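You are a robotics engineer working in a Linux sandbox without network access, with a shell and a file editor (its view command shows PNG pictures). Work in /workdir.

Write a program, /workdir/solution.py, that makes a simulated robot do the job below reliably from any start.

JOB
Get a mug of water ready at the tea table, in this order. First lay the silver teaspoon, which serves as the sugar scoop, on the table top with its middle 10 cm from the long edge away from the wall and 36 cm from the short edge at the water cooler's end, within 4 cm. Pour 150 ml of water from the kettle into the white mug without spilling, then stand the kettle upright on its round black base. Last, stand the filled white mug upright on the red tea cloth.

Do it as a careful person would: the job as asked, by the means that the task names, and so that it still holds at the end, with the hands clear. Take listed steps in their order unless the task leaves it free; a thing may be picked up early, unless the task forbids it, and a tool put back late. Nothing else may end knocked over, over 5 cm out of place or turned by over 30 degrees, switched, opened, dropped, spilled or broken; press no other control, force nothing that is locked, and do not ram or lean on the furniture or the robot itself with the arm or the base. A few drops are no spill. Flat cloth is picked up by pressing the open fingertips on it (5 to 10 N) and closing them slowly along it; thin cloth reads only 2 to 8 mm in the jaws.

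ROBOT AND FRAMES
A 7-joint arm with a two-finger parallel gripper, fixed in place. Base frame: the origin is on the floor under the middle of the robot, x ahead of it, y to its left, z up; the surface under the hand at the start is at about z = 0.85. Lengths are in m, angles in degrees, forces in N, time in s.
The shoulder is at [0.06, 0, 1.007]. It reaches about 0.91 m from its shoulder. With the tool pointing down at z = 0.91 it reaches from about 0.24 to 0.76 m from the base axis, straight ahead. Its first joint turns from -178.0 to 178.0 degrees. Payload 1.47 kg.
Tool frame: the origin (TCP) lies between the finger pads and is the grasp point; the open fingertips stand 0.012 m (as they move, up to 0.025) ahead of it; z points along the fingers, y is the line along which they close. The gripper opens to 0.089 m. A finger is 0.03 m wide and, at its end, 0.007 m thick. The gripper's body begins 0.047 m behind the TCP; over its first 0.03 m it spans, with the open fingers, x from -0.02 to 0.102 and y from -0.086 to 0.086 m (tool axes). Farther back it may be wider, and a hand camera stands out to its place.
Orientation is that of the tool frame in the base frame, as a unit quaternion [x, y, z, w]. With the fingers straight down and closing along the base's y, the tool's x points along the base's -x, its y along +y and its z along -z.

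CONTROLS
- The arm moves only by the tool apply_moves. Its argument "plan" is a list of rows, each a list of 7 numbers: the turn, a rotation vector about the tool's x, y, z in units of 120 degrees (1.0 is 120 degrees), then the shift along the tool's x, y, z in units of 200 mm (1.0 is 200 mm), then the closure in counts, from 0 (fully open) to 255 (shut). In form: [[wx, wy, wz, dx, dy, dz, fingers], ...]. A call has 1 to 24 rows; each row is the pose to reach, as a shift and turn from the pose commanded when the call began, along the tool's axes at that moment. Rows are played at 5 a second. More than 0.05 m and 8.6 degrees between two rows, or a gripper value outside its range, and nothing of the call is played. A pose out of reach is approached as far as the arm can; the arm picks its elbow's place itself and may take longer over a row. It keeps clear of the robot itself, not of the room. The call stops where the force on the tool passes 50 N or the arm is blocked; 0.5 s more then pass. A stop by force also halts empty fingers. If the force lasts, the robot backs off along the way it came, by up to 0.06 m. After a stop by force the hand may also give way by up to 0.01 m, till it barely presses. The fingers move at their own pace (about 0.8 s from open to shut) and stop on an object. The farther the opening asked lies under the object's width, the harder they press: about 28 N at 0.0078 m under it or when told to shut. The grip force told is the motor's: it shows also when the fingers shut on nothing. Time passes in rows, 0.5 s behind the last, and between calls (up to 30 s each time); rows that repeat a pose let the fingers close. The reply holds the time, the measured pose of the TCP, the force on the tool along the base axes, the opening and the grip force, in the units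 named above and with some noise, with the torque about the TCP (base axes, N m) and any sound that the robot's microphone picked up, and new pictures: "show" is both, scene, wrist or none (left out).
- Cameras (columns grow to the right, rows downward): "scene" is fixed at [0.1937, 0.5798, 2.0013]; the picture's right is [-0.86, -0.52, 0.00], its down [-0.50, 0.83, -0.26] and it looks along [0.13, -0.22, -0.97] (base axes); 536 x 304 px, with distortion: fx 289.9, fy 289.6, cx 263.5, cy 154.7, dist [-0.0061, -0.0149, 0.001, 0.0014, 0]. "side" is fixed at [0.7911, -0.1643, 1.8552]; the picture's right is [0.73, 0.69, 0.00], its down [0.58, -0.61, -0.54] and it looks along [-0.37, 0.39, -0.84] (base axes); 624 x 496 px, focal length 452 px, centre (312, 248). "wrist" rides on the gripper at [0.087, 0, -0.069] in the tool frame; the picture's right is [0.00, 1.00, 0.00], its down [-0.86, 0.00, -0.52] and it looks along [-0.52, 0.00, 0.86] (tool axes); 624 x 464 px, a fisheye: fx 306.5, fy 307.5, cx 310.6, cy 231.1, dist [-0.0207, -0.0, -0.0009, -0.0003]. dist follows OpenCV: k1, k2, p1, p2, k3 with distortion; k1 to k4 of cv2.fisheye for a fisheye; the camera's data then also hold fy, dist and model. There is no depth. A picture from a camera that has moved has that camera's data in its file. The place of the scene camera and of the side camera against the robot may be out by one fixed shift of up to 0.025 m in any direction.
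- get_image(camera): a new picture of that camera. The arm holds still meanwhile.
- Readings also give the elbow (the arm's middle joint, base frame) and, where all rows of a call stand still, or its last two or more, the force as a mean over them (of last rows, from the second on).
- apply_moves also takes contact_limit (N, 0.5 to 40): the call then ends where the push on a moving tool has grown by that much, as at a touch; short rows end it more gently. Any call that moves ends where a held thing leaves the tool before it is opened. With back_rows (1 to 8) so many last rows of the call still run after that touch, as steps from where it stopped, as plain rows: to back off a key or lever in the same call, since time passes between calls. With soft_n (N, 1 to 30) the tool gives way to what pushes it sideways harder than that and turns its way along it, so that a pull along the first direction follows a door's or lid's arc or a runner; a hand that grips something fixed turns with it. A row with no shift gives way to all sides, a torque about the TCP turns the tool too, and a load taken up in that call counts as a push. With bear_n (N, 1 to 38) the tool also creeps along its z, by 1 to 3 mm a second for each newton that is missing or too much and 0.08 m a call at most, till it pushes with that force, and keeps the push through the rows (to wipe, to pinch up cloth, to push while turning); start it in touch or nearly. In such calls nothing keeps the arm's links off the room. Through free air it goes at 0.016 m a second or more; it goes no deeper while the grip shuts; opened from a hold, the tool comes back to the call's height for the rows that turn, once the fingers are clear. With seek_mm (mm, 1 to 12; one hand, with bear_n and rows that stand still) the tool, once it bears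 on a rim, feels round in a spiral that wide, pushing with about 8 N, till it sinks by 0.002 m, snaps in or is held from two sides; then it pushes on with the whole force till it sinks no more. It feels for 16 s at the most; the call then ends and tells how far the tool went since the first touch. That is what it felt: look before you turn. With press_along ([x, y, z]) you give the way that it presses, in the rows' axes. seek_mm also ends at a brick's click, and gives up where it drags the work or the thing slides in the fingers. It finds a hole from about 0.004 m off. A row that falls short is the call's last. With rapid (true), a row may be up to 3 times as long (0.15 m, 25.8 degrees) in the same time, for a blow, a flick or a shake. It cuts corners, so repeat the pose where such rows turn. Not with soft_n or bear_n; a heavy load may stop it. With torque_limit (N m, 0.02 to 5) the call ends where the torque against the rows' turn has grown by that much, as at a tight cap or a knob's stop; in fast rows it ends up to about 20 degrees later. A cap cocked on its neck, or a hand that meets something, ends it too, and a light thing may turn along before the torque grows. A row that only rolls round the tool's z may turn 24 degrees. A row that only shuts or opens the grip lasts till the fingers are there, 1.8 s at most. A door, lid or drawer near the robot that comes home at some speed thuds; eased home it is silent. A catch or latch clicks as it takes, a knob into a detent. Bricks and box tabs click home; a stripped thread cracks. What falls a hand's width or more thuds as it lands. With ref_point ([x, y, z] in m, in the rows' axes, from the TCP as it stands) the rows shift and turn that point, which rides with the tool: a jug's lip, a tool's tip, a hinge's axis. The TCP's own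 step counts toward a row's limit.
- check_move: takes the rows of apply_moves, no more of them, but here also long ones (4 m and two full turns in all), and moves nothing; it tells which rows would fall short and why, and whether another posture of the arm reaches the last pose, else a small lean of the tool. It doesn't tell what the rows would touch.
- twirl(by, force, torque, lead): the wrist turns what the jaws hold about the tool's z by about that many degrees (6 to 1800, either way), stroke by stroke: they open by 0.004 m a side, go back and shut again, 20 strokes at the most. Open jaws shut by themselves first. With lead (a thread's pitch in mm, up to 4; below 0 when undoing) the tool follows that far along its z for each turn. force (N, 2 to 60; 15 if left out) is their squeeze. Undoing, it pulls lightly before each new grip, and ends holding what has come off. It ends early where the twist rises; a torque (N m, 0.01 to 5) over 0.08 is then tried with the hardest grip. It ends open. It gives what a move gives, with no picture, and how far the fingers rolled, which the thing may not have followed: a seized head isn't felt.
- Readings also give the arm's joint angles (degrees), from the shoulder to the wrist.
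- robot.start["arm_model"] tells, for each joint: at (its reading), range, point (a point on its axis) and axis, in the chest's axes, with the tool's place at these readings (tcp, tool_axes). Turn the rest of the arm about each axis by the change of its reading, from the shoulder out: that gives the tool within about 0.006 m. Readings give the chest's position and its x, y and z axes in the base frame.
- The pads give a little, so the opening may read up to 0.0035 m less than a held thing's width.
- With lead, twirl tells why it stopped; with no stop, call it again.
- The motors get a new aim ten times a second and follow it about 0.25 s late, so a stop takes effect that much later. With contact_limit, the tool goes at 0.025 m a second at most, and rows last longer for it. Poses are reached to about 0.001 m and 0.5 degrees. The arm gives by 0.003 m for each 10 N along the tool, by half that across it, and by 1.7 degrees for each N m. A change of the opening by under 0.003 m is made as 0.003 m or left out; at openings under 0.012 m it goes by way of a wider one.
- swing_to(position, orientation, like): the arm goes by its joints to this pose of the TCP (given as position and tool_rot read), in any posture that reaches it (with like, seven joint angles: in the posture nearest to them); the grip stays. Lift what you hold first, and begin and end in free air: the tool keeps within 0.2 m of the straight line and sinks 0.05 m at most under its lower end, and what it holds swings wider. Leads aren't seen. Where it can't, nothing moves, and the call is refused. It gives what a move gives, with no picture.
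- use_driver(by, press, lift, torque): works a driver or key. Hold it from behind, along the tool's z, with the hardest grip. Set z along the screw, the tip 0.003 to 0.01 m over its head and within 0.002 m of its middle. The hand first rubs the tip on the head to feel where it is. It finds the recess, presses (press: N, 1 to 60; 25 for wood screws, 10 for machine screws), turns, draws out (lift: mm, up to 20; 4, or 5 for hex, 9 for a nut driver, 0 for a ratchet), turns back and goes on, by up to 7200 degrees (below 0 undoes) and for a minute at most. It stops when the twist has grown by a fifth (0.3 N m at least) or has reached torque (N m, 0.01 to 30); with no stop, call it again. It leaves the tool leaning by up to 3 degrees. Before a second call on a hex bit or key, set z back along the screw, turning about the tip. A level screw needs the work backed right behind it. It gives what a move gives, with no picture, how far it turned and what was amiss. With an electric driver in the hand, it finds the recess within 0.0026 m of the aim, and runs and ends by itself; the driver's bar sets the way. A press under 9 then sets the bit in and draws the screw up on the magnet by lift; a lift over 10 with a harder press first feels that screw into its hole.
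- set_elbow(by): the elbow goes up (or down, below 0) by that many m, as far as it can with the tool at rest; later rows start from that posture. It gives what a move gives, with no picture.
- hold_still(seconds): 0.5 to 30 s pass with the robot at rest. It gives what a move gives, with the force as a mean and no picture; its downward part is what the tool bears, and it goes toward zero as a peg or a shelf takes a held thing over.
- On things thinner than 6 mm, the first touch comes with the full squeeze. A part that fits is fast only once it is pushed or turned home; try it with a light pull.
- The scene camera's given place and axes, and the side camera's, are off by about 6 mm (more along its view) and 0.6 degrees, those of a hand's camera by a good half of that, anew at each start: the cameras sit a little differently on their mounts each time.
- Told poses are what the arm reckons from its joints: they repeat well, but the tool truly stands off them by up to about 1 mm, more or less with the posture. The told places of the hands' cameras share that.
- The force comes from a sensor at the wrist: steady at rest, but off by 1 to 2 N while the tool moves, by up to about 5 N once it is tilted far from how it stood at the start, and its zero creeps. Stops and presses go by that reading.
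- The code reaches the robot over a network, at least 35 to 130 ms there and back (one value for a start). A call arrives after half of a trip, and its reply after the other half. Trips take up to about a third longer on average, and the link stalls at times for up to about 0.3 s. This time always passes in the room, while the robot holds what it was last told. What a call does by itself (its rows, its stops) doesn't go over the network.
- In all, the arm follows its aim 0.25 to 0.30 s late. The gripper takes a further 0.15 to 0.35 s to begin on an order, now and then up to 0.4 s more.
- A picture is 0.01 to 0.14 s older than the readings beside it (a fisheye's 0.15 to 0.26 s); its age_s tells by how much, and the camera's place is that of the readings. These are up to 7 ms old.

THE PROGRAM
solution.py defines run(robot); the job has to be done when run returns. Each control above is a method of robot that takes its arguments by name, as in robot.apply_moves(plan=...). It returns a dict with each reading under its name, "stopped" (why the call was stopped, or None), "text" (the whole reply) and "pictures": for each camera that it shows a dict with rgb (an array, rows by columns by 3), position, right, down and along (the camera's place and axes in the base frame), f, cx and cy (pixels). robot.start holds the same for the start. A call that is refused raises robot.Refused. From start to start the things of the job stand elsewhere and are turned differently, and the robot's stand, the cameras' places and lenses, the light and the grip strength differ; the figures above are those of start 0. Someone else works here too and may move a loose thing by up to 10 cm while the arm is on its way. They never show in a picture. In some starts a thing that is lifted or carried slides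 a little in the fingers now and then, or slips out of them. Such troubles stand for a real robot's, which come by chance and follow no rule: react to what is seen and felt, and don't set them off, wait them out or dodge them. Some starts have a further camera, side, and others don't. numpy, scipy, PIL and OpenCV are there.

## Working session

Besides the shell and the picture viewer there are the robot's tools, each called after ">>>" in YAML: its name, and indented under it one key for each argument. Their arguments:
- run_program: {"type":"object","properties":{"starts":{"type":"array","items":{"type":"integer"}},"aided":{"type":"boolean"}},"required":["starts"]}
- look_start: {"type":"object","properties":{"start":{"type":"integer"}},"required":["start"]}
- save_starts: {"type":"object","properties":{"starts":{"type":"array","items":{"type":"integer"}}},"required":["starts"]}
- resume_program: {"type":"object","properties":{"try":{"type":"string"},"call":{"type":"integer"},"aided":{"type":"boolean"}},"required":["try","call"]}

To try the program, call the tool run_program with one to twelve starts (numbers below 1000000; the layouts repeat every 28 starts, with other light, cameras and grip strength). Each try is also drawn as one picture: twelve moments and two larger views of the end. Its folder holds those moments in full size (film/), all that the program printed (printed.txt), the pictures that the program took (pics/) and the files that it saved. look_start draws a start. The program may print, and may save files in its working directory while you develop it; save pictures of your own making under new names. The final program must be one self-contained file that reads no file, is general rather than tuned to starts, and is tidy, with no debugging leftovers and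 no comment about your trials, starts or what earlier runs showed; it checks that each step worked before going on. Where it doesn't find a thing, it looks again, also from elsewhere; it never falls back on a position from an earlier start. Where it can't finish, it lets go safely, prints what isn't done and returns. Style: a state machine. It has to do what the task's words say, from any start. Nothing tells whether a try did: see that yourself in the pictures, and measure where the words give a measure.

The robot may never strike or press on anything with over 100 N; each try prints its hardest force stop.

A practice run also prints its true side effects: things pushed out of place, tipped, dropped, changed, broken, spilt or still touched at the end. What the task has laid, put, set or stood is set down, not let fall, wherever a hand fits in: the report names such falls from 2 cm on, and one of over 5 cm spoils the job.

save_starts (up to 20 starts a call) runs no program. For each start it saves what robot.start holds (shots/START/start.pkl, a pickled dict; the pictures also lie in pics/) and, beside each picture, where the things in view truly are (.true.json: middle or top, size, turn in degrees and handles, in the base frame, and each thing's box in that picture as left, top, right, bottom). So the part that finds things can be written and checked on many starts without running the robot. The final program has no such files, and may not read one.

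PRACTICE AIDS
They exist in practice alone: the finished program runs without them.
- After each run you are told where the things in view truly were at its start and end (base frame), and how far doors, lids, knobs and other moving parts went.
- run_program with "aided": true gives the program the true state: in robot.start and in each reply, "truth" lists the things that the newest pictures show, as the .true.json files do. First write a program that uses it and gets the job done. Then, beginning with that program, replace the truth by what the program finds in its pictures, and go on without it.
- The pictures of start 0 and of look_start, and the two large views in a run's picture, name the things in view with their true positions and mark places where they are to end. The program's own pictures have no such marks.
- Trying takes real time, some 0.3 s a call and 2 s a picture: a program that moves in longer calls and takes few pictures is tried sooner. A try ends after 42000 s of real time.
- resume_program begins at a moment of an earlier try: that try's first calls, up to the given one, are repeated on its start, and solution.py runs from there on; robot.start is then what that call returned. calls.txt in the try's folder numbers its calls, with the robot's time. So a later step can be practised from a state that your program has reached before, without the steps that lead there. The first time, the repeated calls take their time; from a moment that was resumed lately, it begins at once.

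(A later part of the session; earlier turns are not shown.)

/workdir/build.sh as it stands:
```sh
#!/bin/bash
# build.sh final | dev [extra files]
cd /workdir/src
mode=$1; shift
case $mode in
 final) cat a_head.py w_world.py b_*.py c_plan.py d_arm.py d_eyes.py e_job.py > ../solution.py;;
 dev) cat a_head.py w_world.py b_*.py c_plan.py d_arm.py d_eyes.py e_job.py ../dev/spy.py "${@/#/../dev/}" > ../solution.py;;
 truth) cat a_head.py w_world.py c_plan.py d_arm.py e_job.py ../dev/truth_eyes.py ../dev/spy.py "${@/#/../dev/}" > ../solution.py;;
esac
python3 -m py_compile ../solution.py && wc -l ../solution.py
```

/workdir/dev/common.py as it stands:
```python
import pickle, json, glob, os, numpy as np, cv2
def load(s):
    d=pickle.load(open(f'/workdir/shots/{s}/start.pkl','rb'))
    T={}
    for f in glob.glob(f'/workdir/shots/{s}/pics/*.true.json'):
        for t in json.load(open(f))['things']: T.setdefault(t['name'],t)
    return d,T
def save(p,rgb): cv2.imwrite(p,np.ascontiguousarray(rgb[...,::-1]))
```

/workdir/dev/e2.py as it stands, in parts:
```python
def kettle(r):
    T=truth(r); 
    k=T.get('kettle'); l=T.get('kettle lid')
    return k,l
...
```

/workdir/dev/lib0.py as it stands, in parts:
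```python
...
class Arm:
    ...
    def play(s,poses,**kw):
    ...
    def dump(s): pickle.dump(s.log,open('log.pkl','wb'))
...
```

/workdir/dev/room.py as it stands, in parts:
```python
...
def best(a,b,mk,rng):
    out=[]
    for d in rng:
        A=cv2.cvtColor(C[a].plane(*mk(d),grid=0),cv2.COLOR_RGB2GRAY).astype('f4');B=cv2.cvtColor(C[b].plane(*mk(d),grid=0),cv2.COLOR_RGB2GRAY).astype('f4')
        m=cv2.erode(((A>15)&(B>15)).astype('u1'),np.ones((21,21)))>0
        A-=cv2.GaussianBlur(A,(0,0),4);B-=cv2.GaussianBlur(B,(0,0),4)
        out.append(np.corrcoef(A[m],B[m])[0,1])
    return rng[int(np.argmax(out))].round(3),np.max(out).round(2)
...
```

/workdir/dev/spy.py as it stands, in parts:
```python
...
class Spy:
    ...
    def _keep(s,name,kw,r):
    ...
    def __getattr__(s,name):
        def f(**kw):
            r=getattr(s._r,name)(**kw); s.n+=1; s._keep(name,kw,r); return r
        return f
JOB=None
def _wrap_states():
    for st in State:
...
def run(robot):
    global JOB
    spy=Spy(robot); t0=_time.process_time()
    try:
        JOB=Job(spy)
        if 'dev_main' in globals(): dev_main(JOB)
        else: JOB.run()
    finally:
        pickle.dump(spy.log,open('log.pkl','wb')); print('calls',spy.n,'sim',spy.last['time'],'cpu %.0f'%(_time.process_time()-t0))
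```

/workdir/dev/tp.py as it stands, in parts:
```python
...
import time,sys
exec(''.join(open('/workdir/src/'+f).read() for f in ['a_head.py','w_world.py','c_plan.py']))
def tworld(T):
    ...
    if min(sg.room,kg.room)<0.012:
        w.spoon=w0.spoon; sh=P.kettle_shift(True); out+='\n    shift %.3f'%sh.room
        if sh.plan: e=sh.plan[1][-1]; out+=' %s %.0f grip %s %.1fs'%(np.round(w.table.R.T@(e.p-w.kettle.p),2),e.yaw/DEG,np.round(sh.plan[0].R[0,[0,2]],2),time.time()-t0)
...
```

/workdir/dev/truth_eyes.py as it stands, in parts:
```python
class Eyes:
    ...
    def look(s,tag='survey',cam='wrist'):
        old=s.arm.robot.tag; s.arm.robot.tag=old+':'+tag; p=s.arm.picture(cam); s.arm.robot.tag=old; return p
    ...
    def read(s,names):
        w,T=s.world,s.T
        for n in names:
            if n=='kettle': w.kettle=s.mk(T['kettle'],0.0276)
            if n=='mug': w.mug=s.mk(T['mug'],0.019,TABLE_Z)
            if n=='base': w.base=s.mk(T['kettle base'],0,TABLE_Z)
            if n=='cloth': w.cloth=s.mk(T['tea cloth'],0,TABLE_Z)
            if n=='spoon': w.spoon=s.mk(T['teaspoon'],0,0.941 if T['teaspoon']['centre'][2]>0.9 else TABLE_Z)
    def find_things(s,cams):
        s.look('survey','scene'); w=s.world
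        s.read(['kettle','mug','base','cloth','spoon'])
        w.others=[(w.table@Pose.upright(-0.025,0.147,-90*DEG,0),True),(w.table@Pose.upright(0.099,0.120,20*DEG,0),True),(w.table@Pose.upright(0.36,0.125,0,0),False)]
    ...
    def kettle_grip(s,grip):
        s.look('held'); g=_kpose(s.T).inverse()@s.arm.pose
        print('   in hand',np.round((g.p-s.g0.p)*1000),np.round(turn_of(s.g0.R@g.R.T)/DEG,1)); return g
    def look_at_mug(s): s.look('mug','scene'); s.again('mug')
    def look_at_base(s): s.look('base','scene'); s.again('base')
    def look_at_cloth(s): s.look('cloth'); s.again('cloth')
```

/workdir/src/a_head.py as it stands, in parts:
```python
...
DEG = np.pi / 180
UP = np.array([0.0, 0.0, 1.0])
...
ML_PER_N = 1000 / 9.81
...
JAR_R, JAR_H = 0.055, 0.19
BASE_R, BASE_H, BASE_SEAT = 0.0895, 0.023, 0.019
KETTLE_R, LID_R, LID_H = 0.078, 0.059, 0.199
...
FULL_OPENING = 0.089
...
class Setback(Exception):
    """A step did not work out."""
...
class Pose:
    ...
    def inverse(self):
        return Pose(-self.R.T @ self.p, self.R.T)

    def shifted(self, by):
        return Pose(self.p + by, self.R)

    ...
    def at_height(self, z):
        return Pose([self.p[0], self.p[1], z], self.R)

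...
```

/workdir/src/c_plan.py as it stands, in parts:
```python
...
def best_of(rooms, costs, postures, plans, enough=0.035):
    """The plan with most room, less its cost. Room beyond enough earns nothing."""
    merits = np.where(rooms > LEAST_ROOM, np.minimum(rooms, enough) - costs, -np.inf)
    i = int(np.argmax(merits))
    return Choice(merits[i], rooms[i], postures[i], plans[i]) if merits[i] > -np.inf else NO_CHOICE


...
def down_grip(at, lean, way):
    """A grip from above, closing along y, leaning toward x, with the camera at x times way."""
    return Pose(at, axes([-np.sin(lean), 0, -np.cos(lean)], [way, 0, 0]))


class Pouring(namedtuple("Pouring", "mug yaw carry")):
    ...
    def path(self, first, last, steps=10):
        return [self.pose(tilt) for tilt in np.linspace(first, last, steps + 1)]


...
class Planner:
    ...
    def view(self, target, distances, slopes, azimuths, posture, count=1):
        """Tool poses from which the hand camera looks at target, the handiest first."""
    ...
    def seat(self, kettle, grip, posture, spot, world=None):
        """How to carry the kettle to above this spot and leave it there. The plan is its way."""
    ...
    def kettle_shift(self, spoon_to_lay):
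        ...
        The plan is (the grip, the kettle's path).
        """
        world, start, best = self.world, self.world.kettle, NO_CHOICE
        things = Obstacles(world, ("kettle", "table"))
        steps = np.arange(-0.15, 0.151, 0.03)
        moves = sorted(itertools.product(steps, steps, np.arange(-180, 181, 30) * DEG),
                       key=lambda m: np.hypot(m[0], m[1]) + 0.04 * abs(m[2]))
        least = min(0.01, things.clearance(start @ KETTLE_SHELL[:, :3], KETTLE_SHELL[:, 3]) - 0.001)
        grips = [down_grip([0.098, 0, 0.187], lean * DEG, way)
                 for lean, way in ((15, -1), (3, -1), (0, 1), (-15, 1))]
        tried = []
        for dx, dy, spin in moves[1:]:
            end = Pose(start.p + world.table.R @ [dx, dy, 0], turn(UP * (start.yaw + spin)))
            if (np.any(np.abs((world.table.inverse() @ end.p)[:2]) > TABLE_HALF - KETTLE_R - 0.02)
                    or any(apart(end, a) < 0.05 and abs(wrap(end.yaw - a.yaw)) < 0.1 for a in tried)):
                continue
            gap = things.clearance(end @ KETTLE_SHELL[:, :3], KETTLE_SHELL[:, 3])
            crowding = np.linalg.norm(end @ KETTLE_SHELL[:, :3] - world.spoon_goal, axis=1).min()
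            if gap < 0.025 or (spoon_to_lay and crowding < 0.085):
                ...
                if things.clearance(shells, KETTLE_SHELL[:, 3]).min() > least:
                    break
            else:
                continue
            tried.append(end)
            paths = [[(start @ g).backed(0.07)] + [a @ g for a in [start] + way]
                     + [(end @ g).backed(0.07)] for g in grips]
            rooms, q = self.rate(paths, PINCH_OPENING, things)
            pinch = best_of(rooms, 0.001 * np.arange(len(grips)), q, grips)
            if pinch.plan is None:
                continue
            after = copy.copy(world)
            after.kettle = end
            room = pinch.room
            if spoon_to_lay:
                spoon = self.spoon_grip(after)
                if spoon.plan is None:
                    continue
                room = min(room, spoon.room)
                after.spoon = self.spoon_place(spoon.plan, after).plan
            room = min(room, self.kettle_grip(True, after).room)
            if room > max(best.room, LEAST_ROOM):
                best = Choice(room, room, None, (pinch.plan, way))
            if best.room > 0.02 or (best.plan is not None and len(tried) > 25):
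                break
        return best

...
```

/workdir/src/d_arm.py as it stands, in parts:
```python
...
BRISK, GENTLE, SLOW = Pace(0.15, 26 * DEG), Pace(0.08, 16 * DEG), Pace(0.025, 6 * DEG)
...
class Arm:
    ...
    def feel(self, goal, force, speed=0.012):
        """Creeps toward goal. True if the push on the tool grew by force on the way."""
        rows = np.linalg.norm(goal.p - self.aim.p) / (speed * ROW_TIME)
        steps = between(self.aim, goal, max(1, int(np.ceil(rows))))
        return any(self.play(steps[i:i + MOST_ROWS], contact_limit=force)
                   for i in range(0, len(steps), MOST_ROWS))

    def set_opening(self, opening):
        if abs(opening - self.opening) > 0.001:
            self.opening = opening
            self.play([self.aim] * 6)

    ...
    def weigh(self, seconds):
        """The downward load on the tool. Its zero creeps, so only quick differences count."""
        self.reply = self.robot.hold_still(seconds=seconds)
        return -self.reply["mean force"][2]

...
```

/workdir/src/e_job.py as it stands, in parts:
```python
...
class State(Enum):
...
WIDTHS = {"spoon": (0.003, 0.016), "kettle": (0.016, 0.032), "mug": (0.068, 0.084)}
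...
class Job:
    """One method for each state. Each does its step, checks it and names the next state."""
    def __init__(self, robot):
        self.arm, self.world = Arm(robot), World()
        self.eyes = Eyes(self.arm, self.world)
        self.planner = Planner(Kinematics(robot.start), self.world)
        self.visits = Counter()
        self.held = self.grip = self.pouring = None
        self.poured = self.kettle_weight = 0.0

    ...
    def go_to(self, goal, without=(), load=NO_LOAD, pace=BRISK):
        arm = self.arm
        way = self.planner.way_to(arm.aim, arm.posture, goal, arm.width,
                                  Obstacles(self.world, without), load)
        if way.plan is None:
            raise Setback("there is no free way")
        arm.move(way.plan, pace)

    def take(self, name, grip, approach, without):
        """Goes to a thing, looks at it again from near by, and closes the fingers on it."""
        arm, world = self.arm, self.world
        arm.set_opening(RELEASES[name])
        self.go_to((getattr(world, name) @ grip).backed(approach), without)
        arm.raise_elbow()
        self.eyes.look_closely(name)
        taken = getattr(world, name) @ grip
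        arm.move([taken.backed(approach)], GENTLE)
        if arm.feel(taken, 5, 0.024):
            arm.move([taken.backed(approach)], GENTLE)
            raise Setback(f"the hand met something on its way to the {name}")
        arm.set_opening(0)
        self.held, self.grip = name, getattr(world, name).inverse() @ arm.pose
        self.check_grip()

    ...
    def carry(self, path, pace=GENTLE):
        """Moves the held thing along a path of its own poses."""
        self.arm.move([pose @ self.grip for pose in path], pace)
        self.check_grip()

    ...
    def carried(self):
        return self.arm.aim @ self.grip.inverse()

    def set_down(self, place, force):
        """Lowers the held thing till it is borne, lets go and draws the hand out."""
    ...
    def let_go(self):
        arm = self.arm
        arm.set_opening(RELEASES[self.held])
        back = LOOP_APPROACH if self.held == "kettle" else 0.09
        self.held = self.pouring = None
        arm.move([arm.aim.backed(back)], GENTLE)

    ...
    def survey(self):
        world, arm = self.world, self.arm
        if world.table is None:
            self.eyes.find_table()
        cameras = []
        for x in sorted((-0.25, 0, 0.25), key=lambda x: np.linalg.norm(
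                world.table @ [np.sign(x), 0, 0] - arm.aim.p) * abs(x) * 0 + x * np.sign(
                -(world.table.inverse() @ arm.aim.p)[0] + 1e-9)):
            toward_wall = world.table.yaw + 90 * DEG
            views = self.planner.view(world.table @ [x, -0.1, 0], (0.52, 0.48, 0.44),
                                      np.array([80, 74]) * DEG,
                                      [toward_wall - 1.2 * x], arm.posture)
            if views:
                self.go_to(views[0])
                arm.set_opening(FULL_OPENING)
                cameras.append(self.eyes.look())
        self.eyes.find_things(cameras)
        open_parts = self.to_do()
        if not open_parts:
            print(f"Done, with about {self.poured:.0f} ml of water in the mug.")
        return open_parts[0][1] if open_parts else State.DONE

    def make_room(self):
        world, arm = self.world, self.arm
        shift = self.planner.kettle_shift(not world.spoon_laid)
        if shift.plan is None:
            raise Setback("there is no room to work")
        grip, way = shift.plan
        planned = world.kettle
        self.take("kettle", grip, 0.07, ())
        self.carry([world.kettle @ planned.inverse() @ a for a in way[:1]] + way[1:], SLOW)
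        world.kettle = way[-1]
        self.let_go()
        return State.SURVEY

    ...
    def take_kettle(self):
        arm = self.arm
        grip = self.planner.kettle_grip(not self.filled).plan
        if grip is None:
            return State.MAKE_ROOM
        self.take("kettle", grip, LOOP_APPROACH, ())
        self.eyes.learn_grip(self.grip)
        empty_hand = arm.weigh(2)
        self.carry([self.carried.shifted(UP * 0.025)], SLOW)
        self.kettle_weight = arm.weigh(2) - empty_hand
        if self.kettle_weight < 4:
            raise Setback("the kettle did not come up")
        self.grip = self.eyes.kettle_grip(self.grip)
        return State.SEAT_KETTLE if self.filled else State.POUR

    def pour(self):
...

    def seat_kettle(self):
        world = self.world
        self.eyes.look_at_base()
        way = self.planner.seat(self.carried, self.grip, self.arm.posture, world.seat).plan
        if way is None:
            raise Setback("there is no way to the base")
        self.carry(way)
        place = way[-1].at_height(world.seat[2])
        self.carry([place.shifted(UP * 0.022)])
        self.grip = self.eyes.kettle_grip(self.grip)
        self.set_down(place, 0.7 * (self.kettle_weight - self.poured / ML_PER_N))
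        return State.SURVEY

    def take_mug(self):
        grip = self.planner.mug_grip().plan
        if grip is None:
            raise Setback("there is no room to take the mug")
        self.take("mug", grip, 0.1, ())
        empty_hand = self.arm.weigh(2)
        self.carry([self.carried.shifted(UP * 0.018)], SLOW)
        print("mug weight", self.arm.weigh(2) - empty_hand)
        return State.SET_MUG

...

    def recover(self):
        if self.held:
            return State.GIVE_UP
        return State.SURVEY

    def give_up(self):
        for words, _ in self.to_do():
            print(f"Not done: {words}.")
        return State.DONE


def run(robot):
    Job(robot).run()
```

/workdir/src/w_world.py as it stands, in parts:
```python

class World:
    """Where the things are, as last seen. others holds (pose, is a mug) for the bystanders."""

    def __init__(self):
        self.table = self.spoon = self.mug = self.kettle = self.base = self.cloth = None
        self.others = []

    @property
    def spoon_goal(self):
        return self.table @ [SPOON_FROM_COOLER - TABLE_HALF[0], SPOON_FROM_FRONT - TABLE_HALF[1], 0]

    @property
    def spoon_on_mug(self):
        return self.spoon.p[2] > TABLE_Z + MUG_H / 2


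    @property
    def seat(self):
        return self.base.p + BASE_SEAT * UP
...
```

```bash
cd /workdir/src; python3 - <<'EOF'
s=open('c_plan.py').read()
s=s.replace('''        grips = [down_grip([0.098, 0, 0.187], lean * DEG, way)
                 for lean, way in ((15, -1), (3, -1), (0, 1), (-15, 1))]
''','''        grips = [down_grip([0.104, 0, 0.188], lean * DEG, way)
                 for lean, way in ((15, -1), (3, -1), (0, 1), (-20, 1), (-41, 1))]
''')
s=s.replace("pinch = best_of(rooms, 0.001 * np.arange(len(grips)), q, grips)","pinch = best_of(rooms + 0.006, 0.001 * np.arange(len(grips)), q, grips)")
s=s.replace("if best.room > 0.02 or (best.plan is not None and len(tried) > 25):","if best.room > 0.016 or (best.plan is not None and len(tried) > 15):")
open('c_plan.py','w').write(s)
s=open('a_head.py').read()
s=s.replace("0.0895, 0.023, 0.019","0.0895, 0.023, 0.016")
open('a_head.py','w').write(s)
EOF
cd ../dev; sed -i 's/w.spoon=w0.spoon; sh=P.kettle_shift(True)/need=sg.plan is None; w.spoon=w0.spoon if need else w.spoon; sh=P.kettle_shift(need)/' tp.py; timeout 500 python3 tp.py 13 26; python3 - <<'EOF'
import pickle,numpy as np
L=pickle.load(open('/workdir/runs/011_start0/log.pkl','rb'))
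for e in L:
    if 'position' in e and (e['call']=='set_elbow' or e['kw'].get('contact_limit') or e['call']=='hold_still' and e['kw']['seconds']>1):
        print(e['n'],e['tag'],e['call'],e['time'],e['kw'],e['position'],e.get('mean force'),e['contact_force'],e['opening'],e['stopped'] and e['stopped'][:30],np.round(e['joint angles']).astype(int) if e['call']=='set_elbow' else '')
EOF
```

```text
13 spoon 0.030 z[-1. -0.] off 0.000 yaw -135 | kettle -inf | mug 0.035  1.1s
    shift 0.019 [0. 0. 0.] 15 grip [0.75 0.66] 1.7s
26 spoon -inf | kettle 0.019 z[ 0.87 -0.5 ] pour 0.022 -24 h0.13 seat 0.024 -24 h0.13 | mug 0.039  2.2s
    shift 0.024 [-0.    0.12  0.  ] -84 grip [-0.97 -0.26] 3.0s
11 take_spoon set_elbow 18.8 {'by': 0.2} [0.4611, 0.2401, 1.0562] None [0.1, 0.0, 0.1] 0.0276 None [ 18  -2  12 105   0  78 -14]
14 take_spoon apply_moves 24.5 {'contact_limit': 5} [0.4612, 0.2401, 0.9664] None [-0.1, 0.1, 0.1] 0.0276 None 
20 lay_spoon apply_moves 39.3 {'contact_limit': 2} [0.3394, 0.3399, 0.8749] None [-0.2, 0.1, 0.7] 0.0068 stopped in row 8: the force on 
33 take_kettle set_elbow 65.3 {'by': 0.2} [0.4026, 0.4022, 1.0258] None [-0.1, 0.0, 0.2] 0.0456 None [  37   20  -12   96   58   95 -120]
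36 take_kettle apply_moves 70.4 {'contact_limit': 5} [0.355, 0.4468, 0.9884] None [0.0, -0.1, 0.1] 0.0456 None 
39 take_kettle hold_still 75.3 {'seconds': 2} [0.3556, 0.447, 0.9885] [1.93, 2.0, 0.12] [2.1, 2.4, 0.0] 0.0228 None 
41 take_kettle hold_still 80.8 {'seconds': 2} [0.3551, 0.4464, 1.0132] [0.2, 0.2, -12.43] [0.2, 0.2, -12.5] 0.0236 None 
52 pour hold_still 100.8 {'seconds': 2} [0.345, 0.3063, 1.137] [0.2, 0.19, -12.4] [0.2, 0.2, -12.3] 0.0228 None 
78 pour hold_still 128.3 {'seconds': 2} [0.3446, 0.3064, 1.1371] [0.31, 0.05, -11.0] [0.3, 0.1, -11.1] 0.0228 None 
79 pour hold_still 130.9 {'seconds': 2} [0.3446, 0.3064, 1.1371] [0.3, 0.06, -11.04] [0.2, 0.1, -11.0] 0.0228 None 
80 pour hold_still 133.5 {'seconds': 2} [0.3446, 0.3064, 1.1371] [0.28, 0.02, -11.08] [0.2, 0.0, -11.0] 0.0228 None 
89 seat_kettle apply_moves 154.3 {'contact_limit': 7.860999999999999} [0.2247, 0.5924, 1.005] None [0.7, 0.5, -6.5] 0.0228 stopped in row 11: the force o 
103 take_kettle set_elbow 182.4 {'by': 0.2} [0.283, 0.5631, 1.0402] None [0.4, -0.1, 0.3] 0.046 None [  50   32   -3   77   58   92 -110]
106 take_kettle apply_moves 187.6 {'contact_limit': 5} [0.2257, 0.5936, 1.0026] None [0.4, -0.1, 0.4] 0.046 None 
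109 take_kettle hold_still 192.6 {'seconds': 2} [0.226, 0.5936, 1.0026] [0.86, 0.56, 0.35] [0.9, 0.5, 0.1] 0.0228 None 
111 take_kettle hold_still 197.2 {'seconds': 2} [0.2255, 0.5934, 1.0272] [0.49, 0.08, -10.88] [0.5, 0.1, -10.8] 0.0232 None 
122 pour hold_still 218.3 {'seconds': 2} [0.3597, 0.2912, 1.1486] [0.16, 0.06, -11.05] [0.1, 0.0, -11.1] 0.0228 None 
150 pour hold_still 246.9 {'seconds': 2} [0.3596, 0.2912, 1.1479] [0.09, -0.17, -9.48] [0.1, -0.2, -9.5] 0.0228 None 
151 pour hold_still 249.5 {'seconds': 2} [0.3596, 0.2912, 1.1479] [0.1, -0.2, -9.46] [0.0, -0.2, -9.5] 0.0228 None 
152 pour hold_still 252.1 {'seconds': 2} [0.3596, 0.2912, 1.1479] [0.08, -0.27, -9.44] [0.1, -0.3, -9.4] 0.0228 None 
162 seat_kettle apply_moves 274.6 {'contact_limit': 6.733999999999999} [0.2599, 0.5798, 1.0091] None [-0.1, -0.1, -5.5] 0.0232 stopped in row 10: the force o 
174 take_mug set_elbow 296.6 {'by': 0.2} [0.4605, 0.2392, 1.0253] None [0.3, -0.3, 0.4] 0.0888 None [ 17  -2  14 110   0  72 -14]
177 take_mug apply_moves 302.7 {'contact_limit': 5} [0.4607, 0.2393, 0.9249] None [-0.1, -0.2, 0.6] 0.0888 None 
179 take_mug hold_still 307.5 {'seconds': 2} [0.4609, 0.2393, 0.9249] [0.92, 0.31, 0.78] [1.6, 0.3, 0.5] 0.0772 None 
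181 take_mug hold_still 311.7 {'seconds': 2} [0.4604, 0.2396, 0.943] [-0.03, -0.23, -5.34] [0.1, -0.2, -5.3] 0.0772 None 
185 set_mug apply_moves 319.4 {'contact_limit': 3} [0.6444, 0.0746, 0.926] None [-0.1, -0.2, -3.9] 0.0772 stopped in row 9: the force on 
```

```bash
cd /workdir/src; python3 - <<'EOF'
s=open('e_job.py').read()
a=s.index("        cameras = []\n        for x in sorted"); b=s.index("        self.eyes.find_things(cameras)")
s=s[:a]+'''        cameras = []
        near_end = np.copysign(0.25, (world.table.inverse() @ arm.aim.p)[0])
        for x in (near_end, 0, -near_end):
            views = self.planner.view(world.table @ [x, -0.1, 0], (0.52, 0.48, 0.44),
                                      np.array([80, 74]) * DEG,
                                      [world.table.yaw + 90 * DEG - 1.2 * x], arm.posture)
            if views:
                self.go_to(views[0])
                arm.set_opening(FULL_OPENING)
                cameras.append(self.eyes.look())
'''+s[b:]
s=s.replace('''        arm.set_opening(0)
        self.held, self.grip = name''','''        self.empty_hand = arm.weigh(1.5) if name != "spoon" else 0
        arm.set_opening(0)
        self.held, self.grip = name''')
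s=s.replace('''        empty_hand = arm.weigh(2)
''','').replace("arm.weigh(2) - empty_hand","arm.weigh(2) - self.empty_hand").replace('''        empty_hand = self.arm.weigh(2)
''','').replace("self.poured = self.kettle_weight = 0.0","self.poured = self.kettle_weight = self.empty_hand = 0.0")
s=s.replace('''        planned = world.kettle
        self.take("kettle", grip, 0.07, ())
        self.carry([world.kettle @ planned.inverse() @ a for a in way[:1]] + way[1:], SLOW)
''','''        self.take("kettle", grip, 0.07, ())
        self.carry(way, SLOW)
''')
a=s.index("    def seat_kettle(self)"); b=s.index("    def take_mug")
s=s[:a]+'''    def seat_kettle(self):
        self.eyes.look_at_base()
        self.stand_kettle(self.world.seat)
        return State.SURVEY

    def stand_kettle(self, spot):
        way = self.planner.seat(self.carried, self.grip, self.arm.posture, spot).plan
        if way is None:
            raise Setback("there is no way to stand the kettle down")
        self.carry(way)
        place = way[-1].at_height(spot[2])
        self.carry([place.shifted(UP * 0.025)])
        self.grip = self.eyes.kettle_grip(self.grip)
        self.set_down(place, 0.7 * (self.kettle_weight - self.poured / ML_PER_N))

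'''+s[b:]
a=s.index("    def recover(self)"); b=s.index("    def give_up")
s=s[:a]+'''    def recover(self):
        arm = self.arm
        if self.held and WIDTHS[self.held][0] < arm.width:
            if self.pouring:
                self.carry(self.pouring.path(self.carried.tilt, 0))
            if self.held == "kettle":
                self.stand_kettle(self.world.kettle.p)
            else:
                arm.feel(arm.aim.shifted(UP * -0.15), 3)
        if self.held:
            self.let_go()
        return State.SURVEY

'''+s[b:]
open('e_job.py','w').write(s)
s=open('../dev/spy.py').read()
s=s.replace('''            r=getattr(s._r,name)(**kw); s.n+=1; s._keep(name,kw,r); return r
''','''            t0=_time.time(); r=getattr(s._r,name)(**kw); s.n+=1; s._keep(name,kw,r); s.log[-1]['wall']=_time.time()-t0
            if _time.time()-T0>WALL_LIMIT: raise SystemExit('watchdog')
            return r
''')
s=s.replace("JOB=None\n","JOB=None; T0=_time.time(); WALL_LIMIT=3000\n")
s=s.replace("    spy=Spy(robot); t0=_time.process_time()\n",'''    spy=Spy(robot); t0=_time.process_time()
    import threading,os,sys
    def _kill():
        pickle.dump(spy.log,open('log.pkl','wb')); print('hard watchdog',flush=True); os._exit(1)
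    tm=threading.Timer(WALL_LIMIT+300,_kill); tm.daemon=True; tm.start()
''')
s=s.replace("'cpu %.0f'%(_time.process_time()-t0))","'cpu %.0f'%(_time.process_time()-t0),'wall %.0f'%(_time.time()-T0))")
open('../dev/spy.py','w').write(s)
s=open('../dev/truth_eyes.py').read()
s=s.replace("def look_at_mug(s): s.look('mug','scene');","def look_at_mug(s): s.look('mug','scene'); s.look('mug');")
s=s.replace("def look_at_base(s): s.look('base','scene');","def look_at_base(s): s.look('base','scene');")
open('../dev/truth_eyes.py','w').write(s)
EOF
cat > ../dev/dry.py <<'EOF'

def _dry_pour(self):
    arm=self.arm; self.arm.robot.tag='pour'; print('>> dry pour',arm.robot.n,'weight',self.kettle_weight)
    choice=self.planner.pour(self.world.kettle,self.grip,arm.posture)
    if choice.plan is None: raise Setback('no room to pour')
    pouring,way=choice.plan; print('   room %.3f yaw %.0f carry %.2f'%(choice.room,pouring.yaw/DEG+45,pouring.carry))
    self.carry(way); self.eyes.look_at_mug(); self.grip=self.eyes.kettle_grip(self.grip)
    if int(abs(arm.robot.start['position'][0])*1e4)%3==0:
        arm.robot.tag='noise'; home=arm.aim
        print('   s05',[round(arm.weigh(0.5),2) for i in range(7)])
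        print('   m05',[(arm.play([home.shifted(UP*0.002*(i%2))]),round(arm.weigh(0.5),2))[1] for i in range(5)])
        print('   m15',[(arm.play([home.shifted(UP*0.002*(i%2))]),round(arm.weigh(1.5),2))[1] for i in range(4)])
        arm.robot.tag='pour'
    w0=arm.weigh(1.5)
    self.pouring=pouring; self.carry(pouring.path(0,50*DEG)); print('   tilt bias',round(arm.weigh(1.5)-w0,2)); self.grip=self.eyes.kettle_grip(self.grip)
    self.carry(pouring.path(50*DEG,0)); self.pouring=None; self.grip=self.eyes.kettle_grip(self.grip); self.poured=150
    self.kettle_weight+=1.47
    return State.SEAT_KETTLE
Job.pour=_dry_pour
EOF
../build.sh truth dry.py
```

```text
1115 ../solution.py
```

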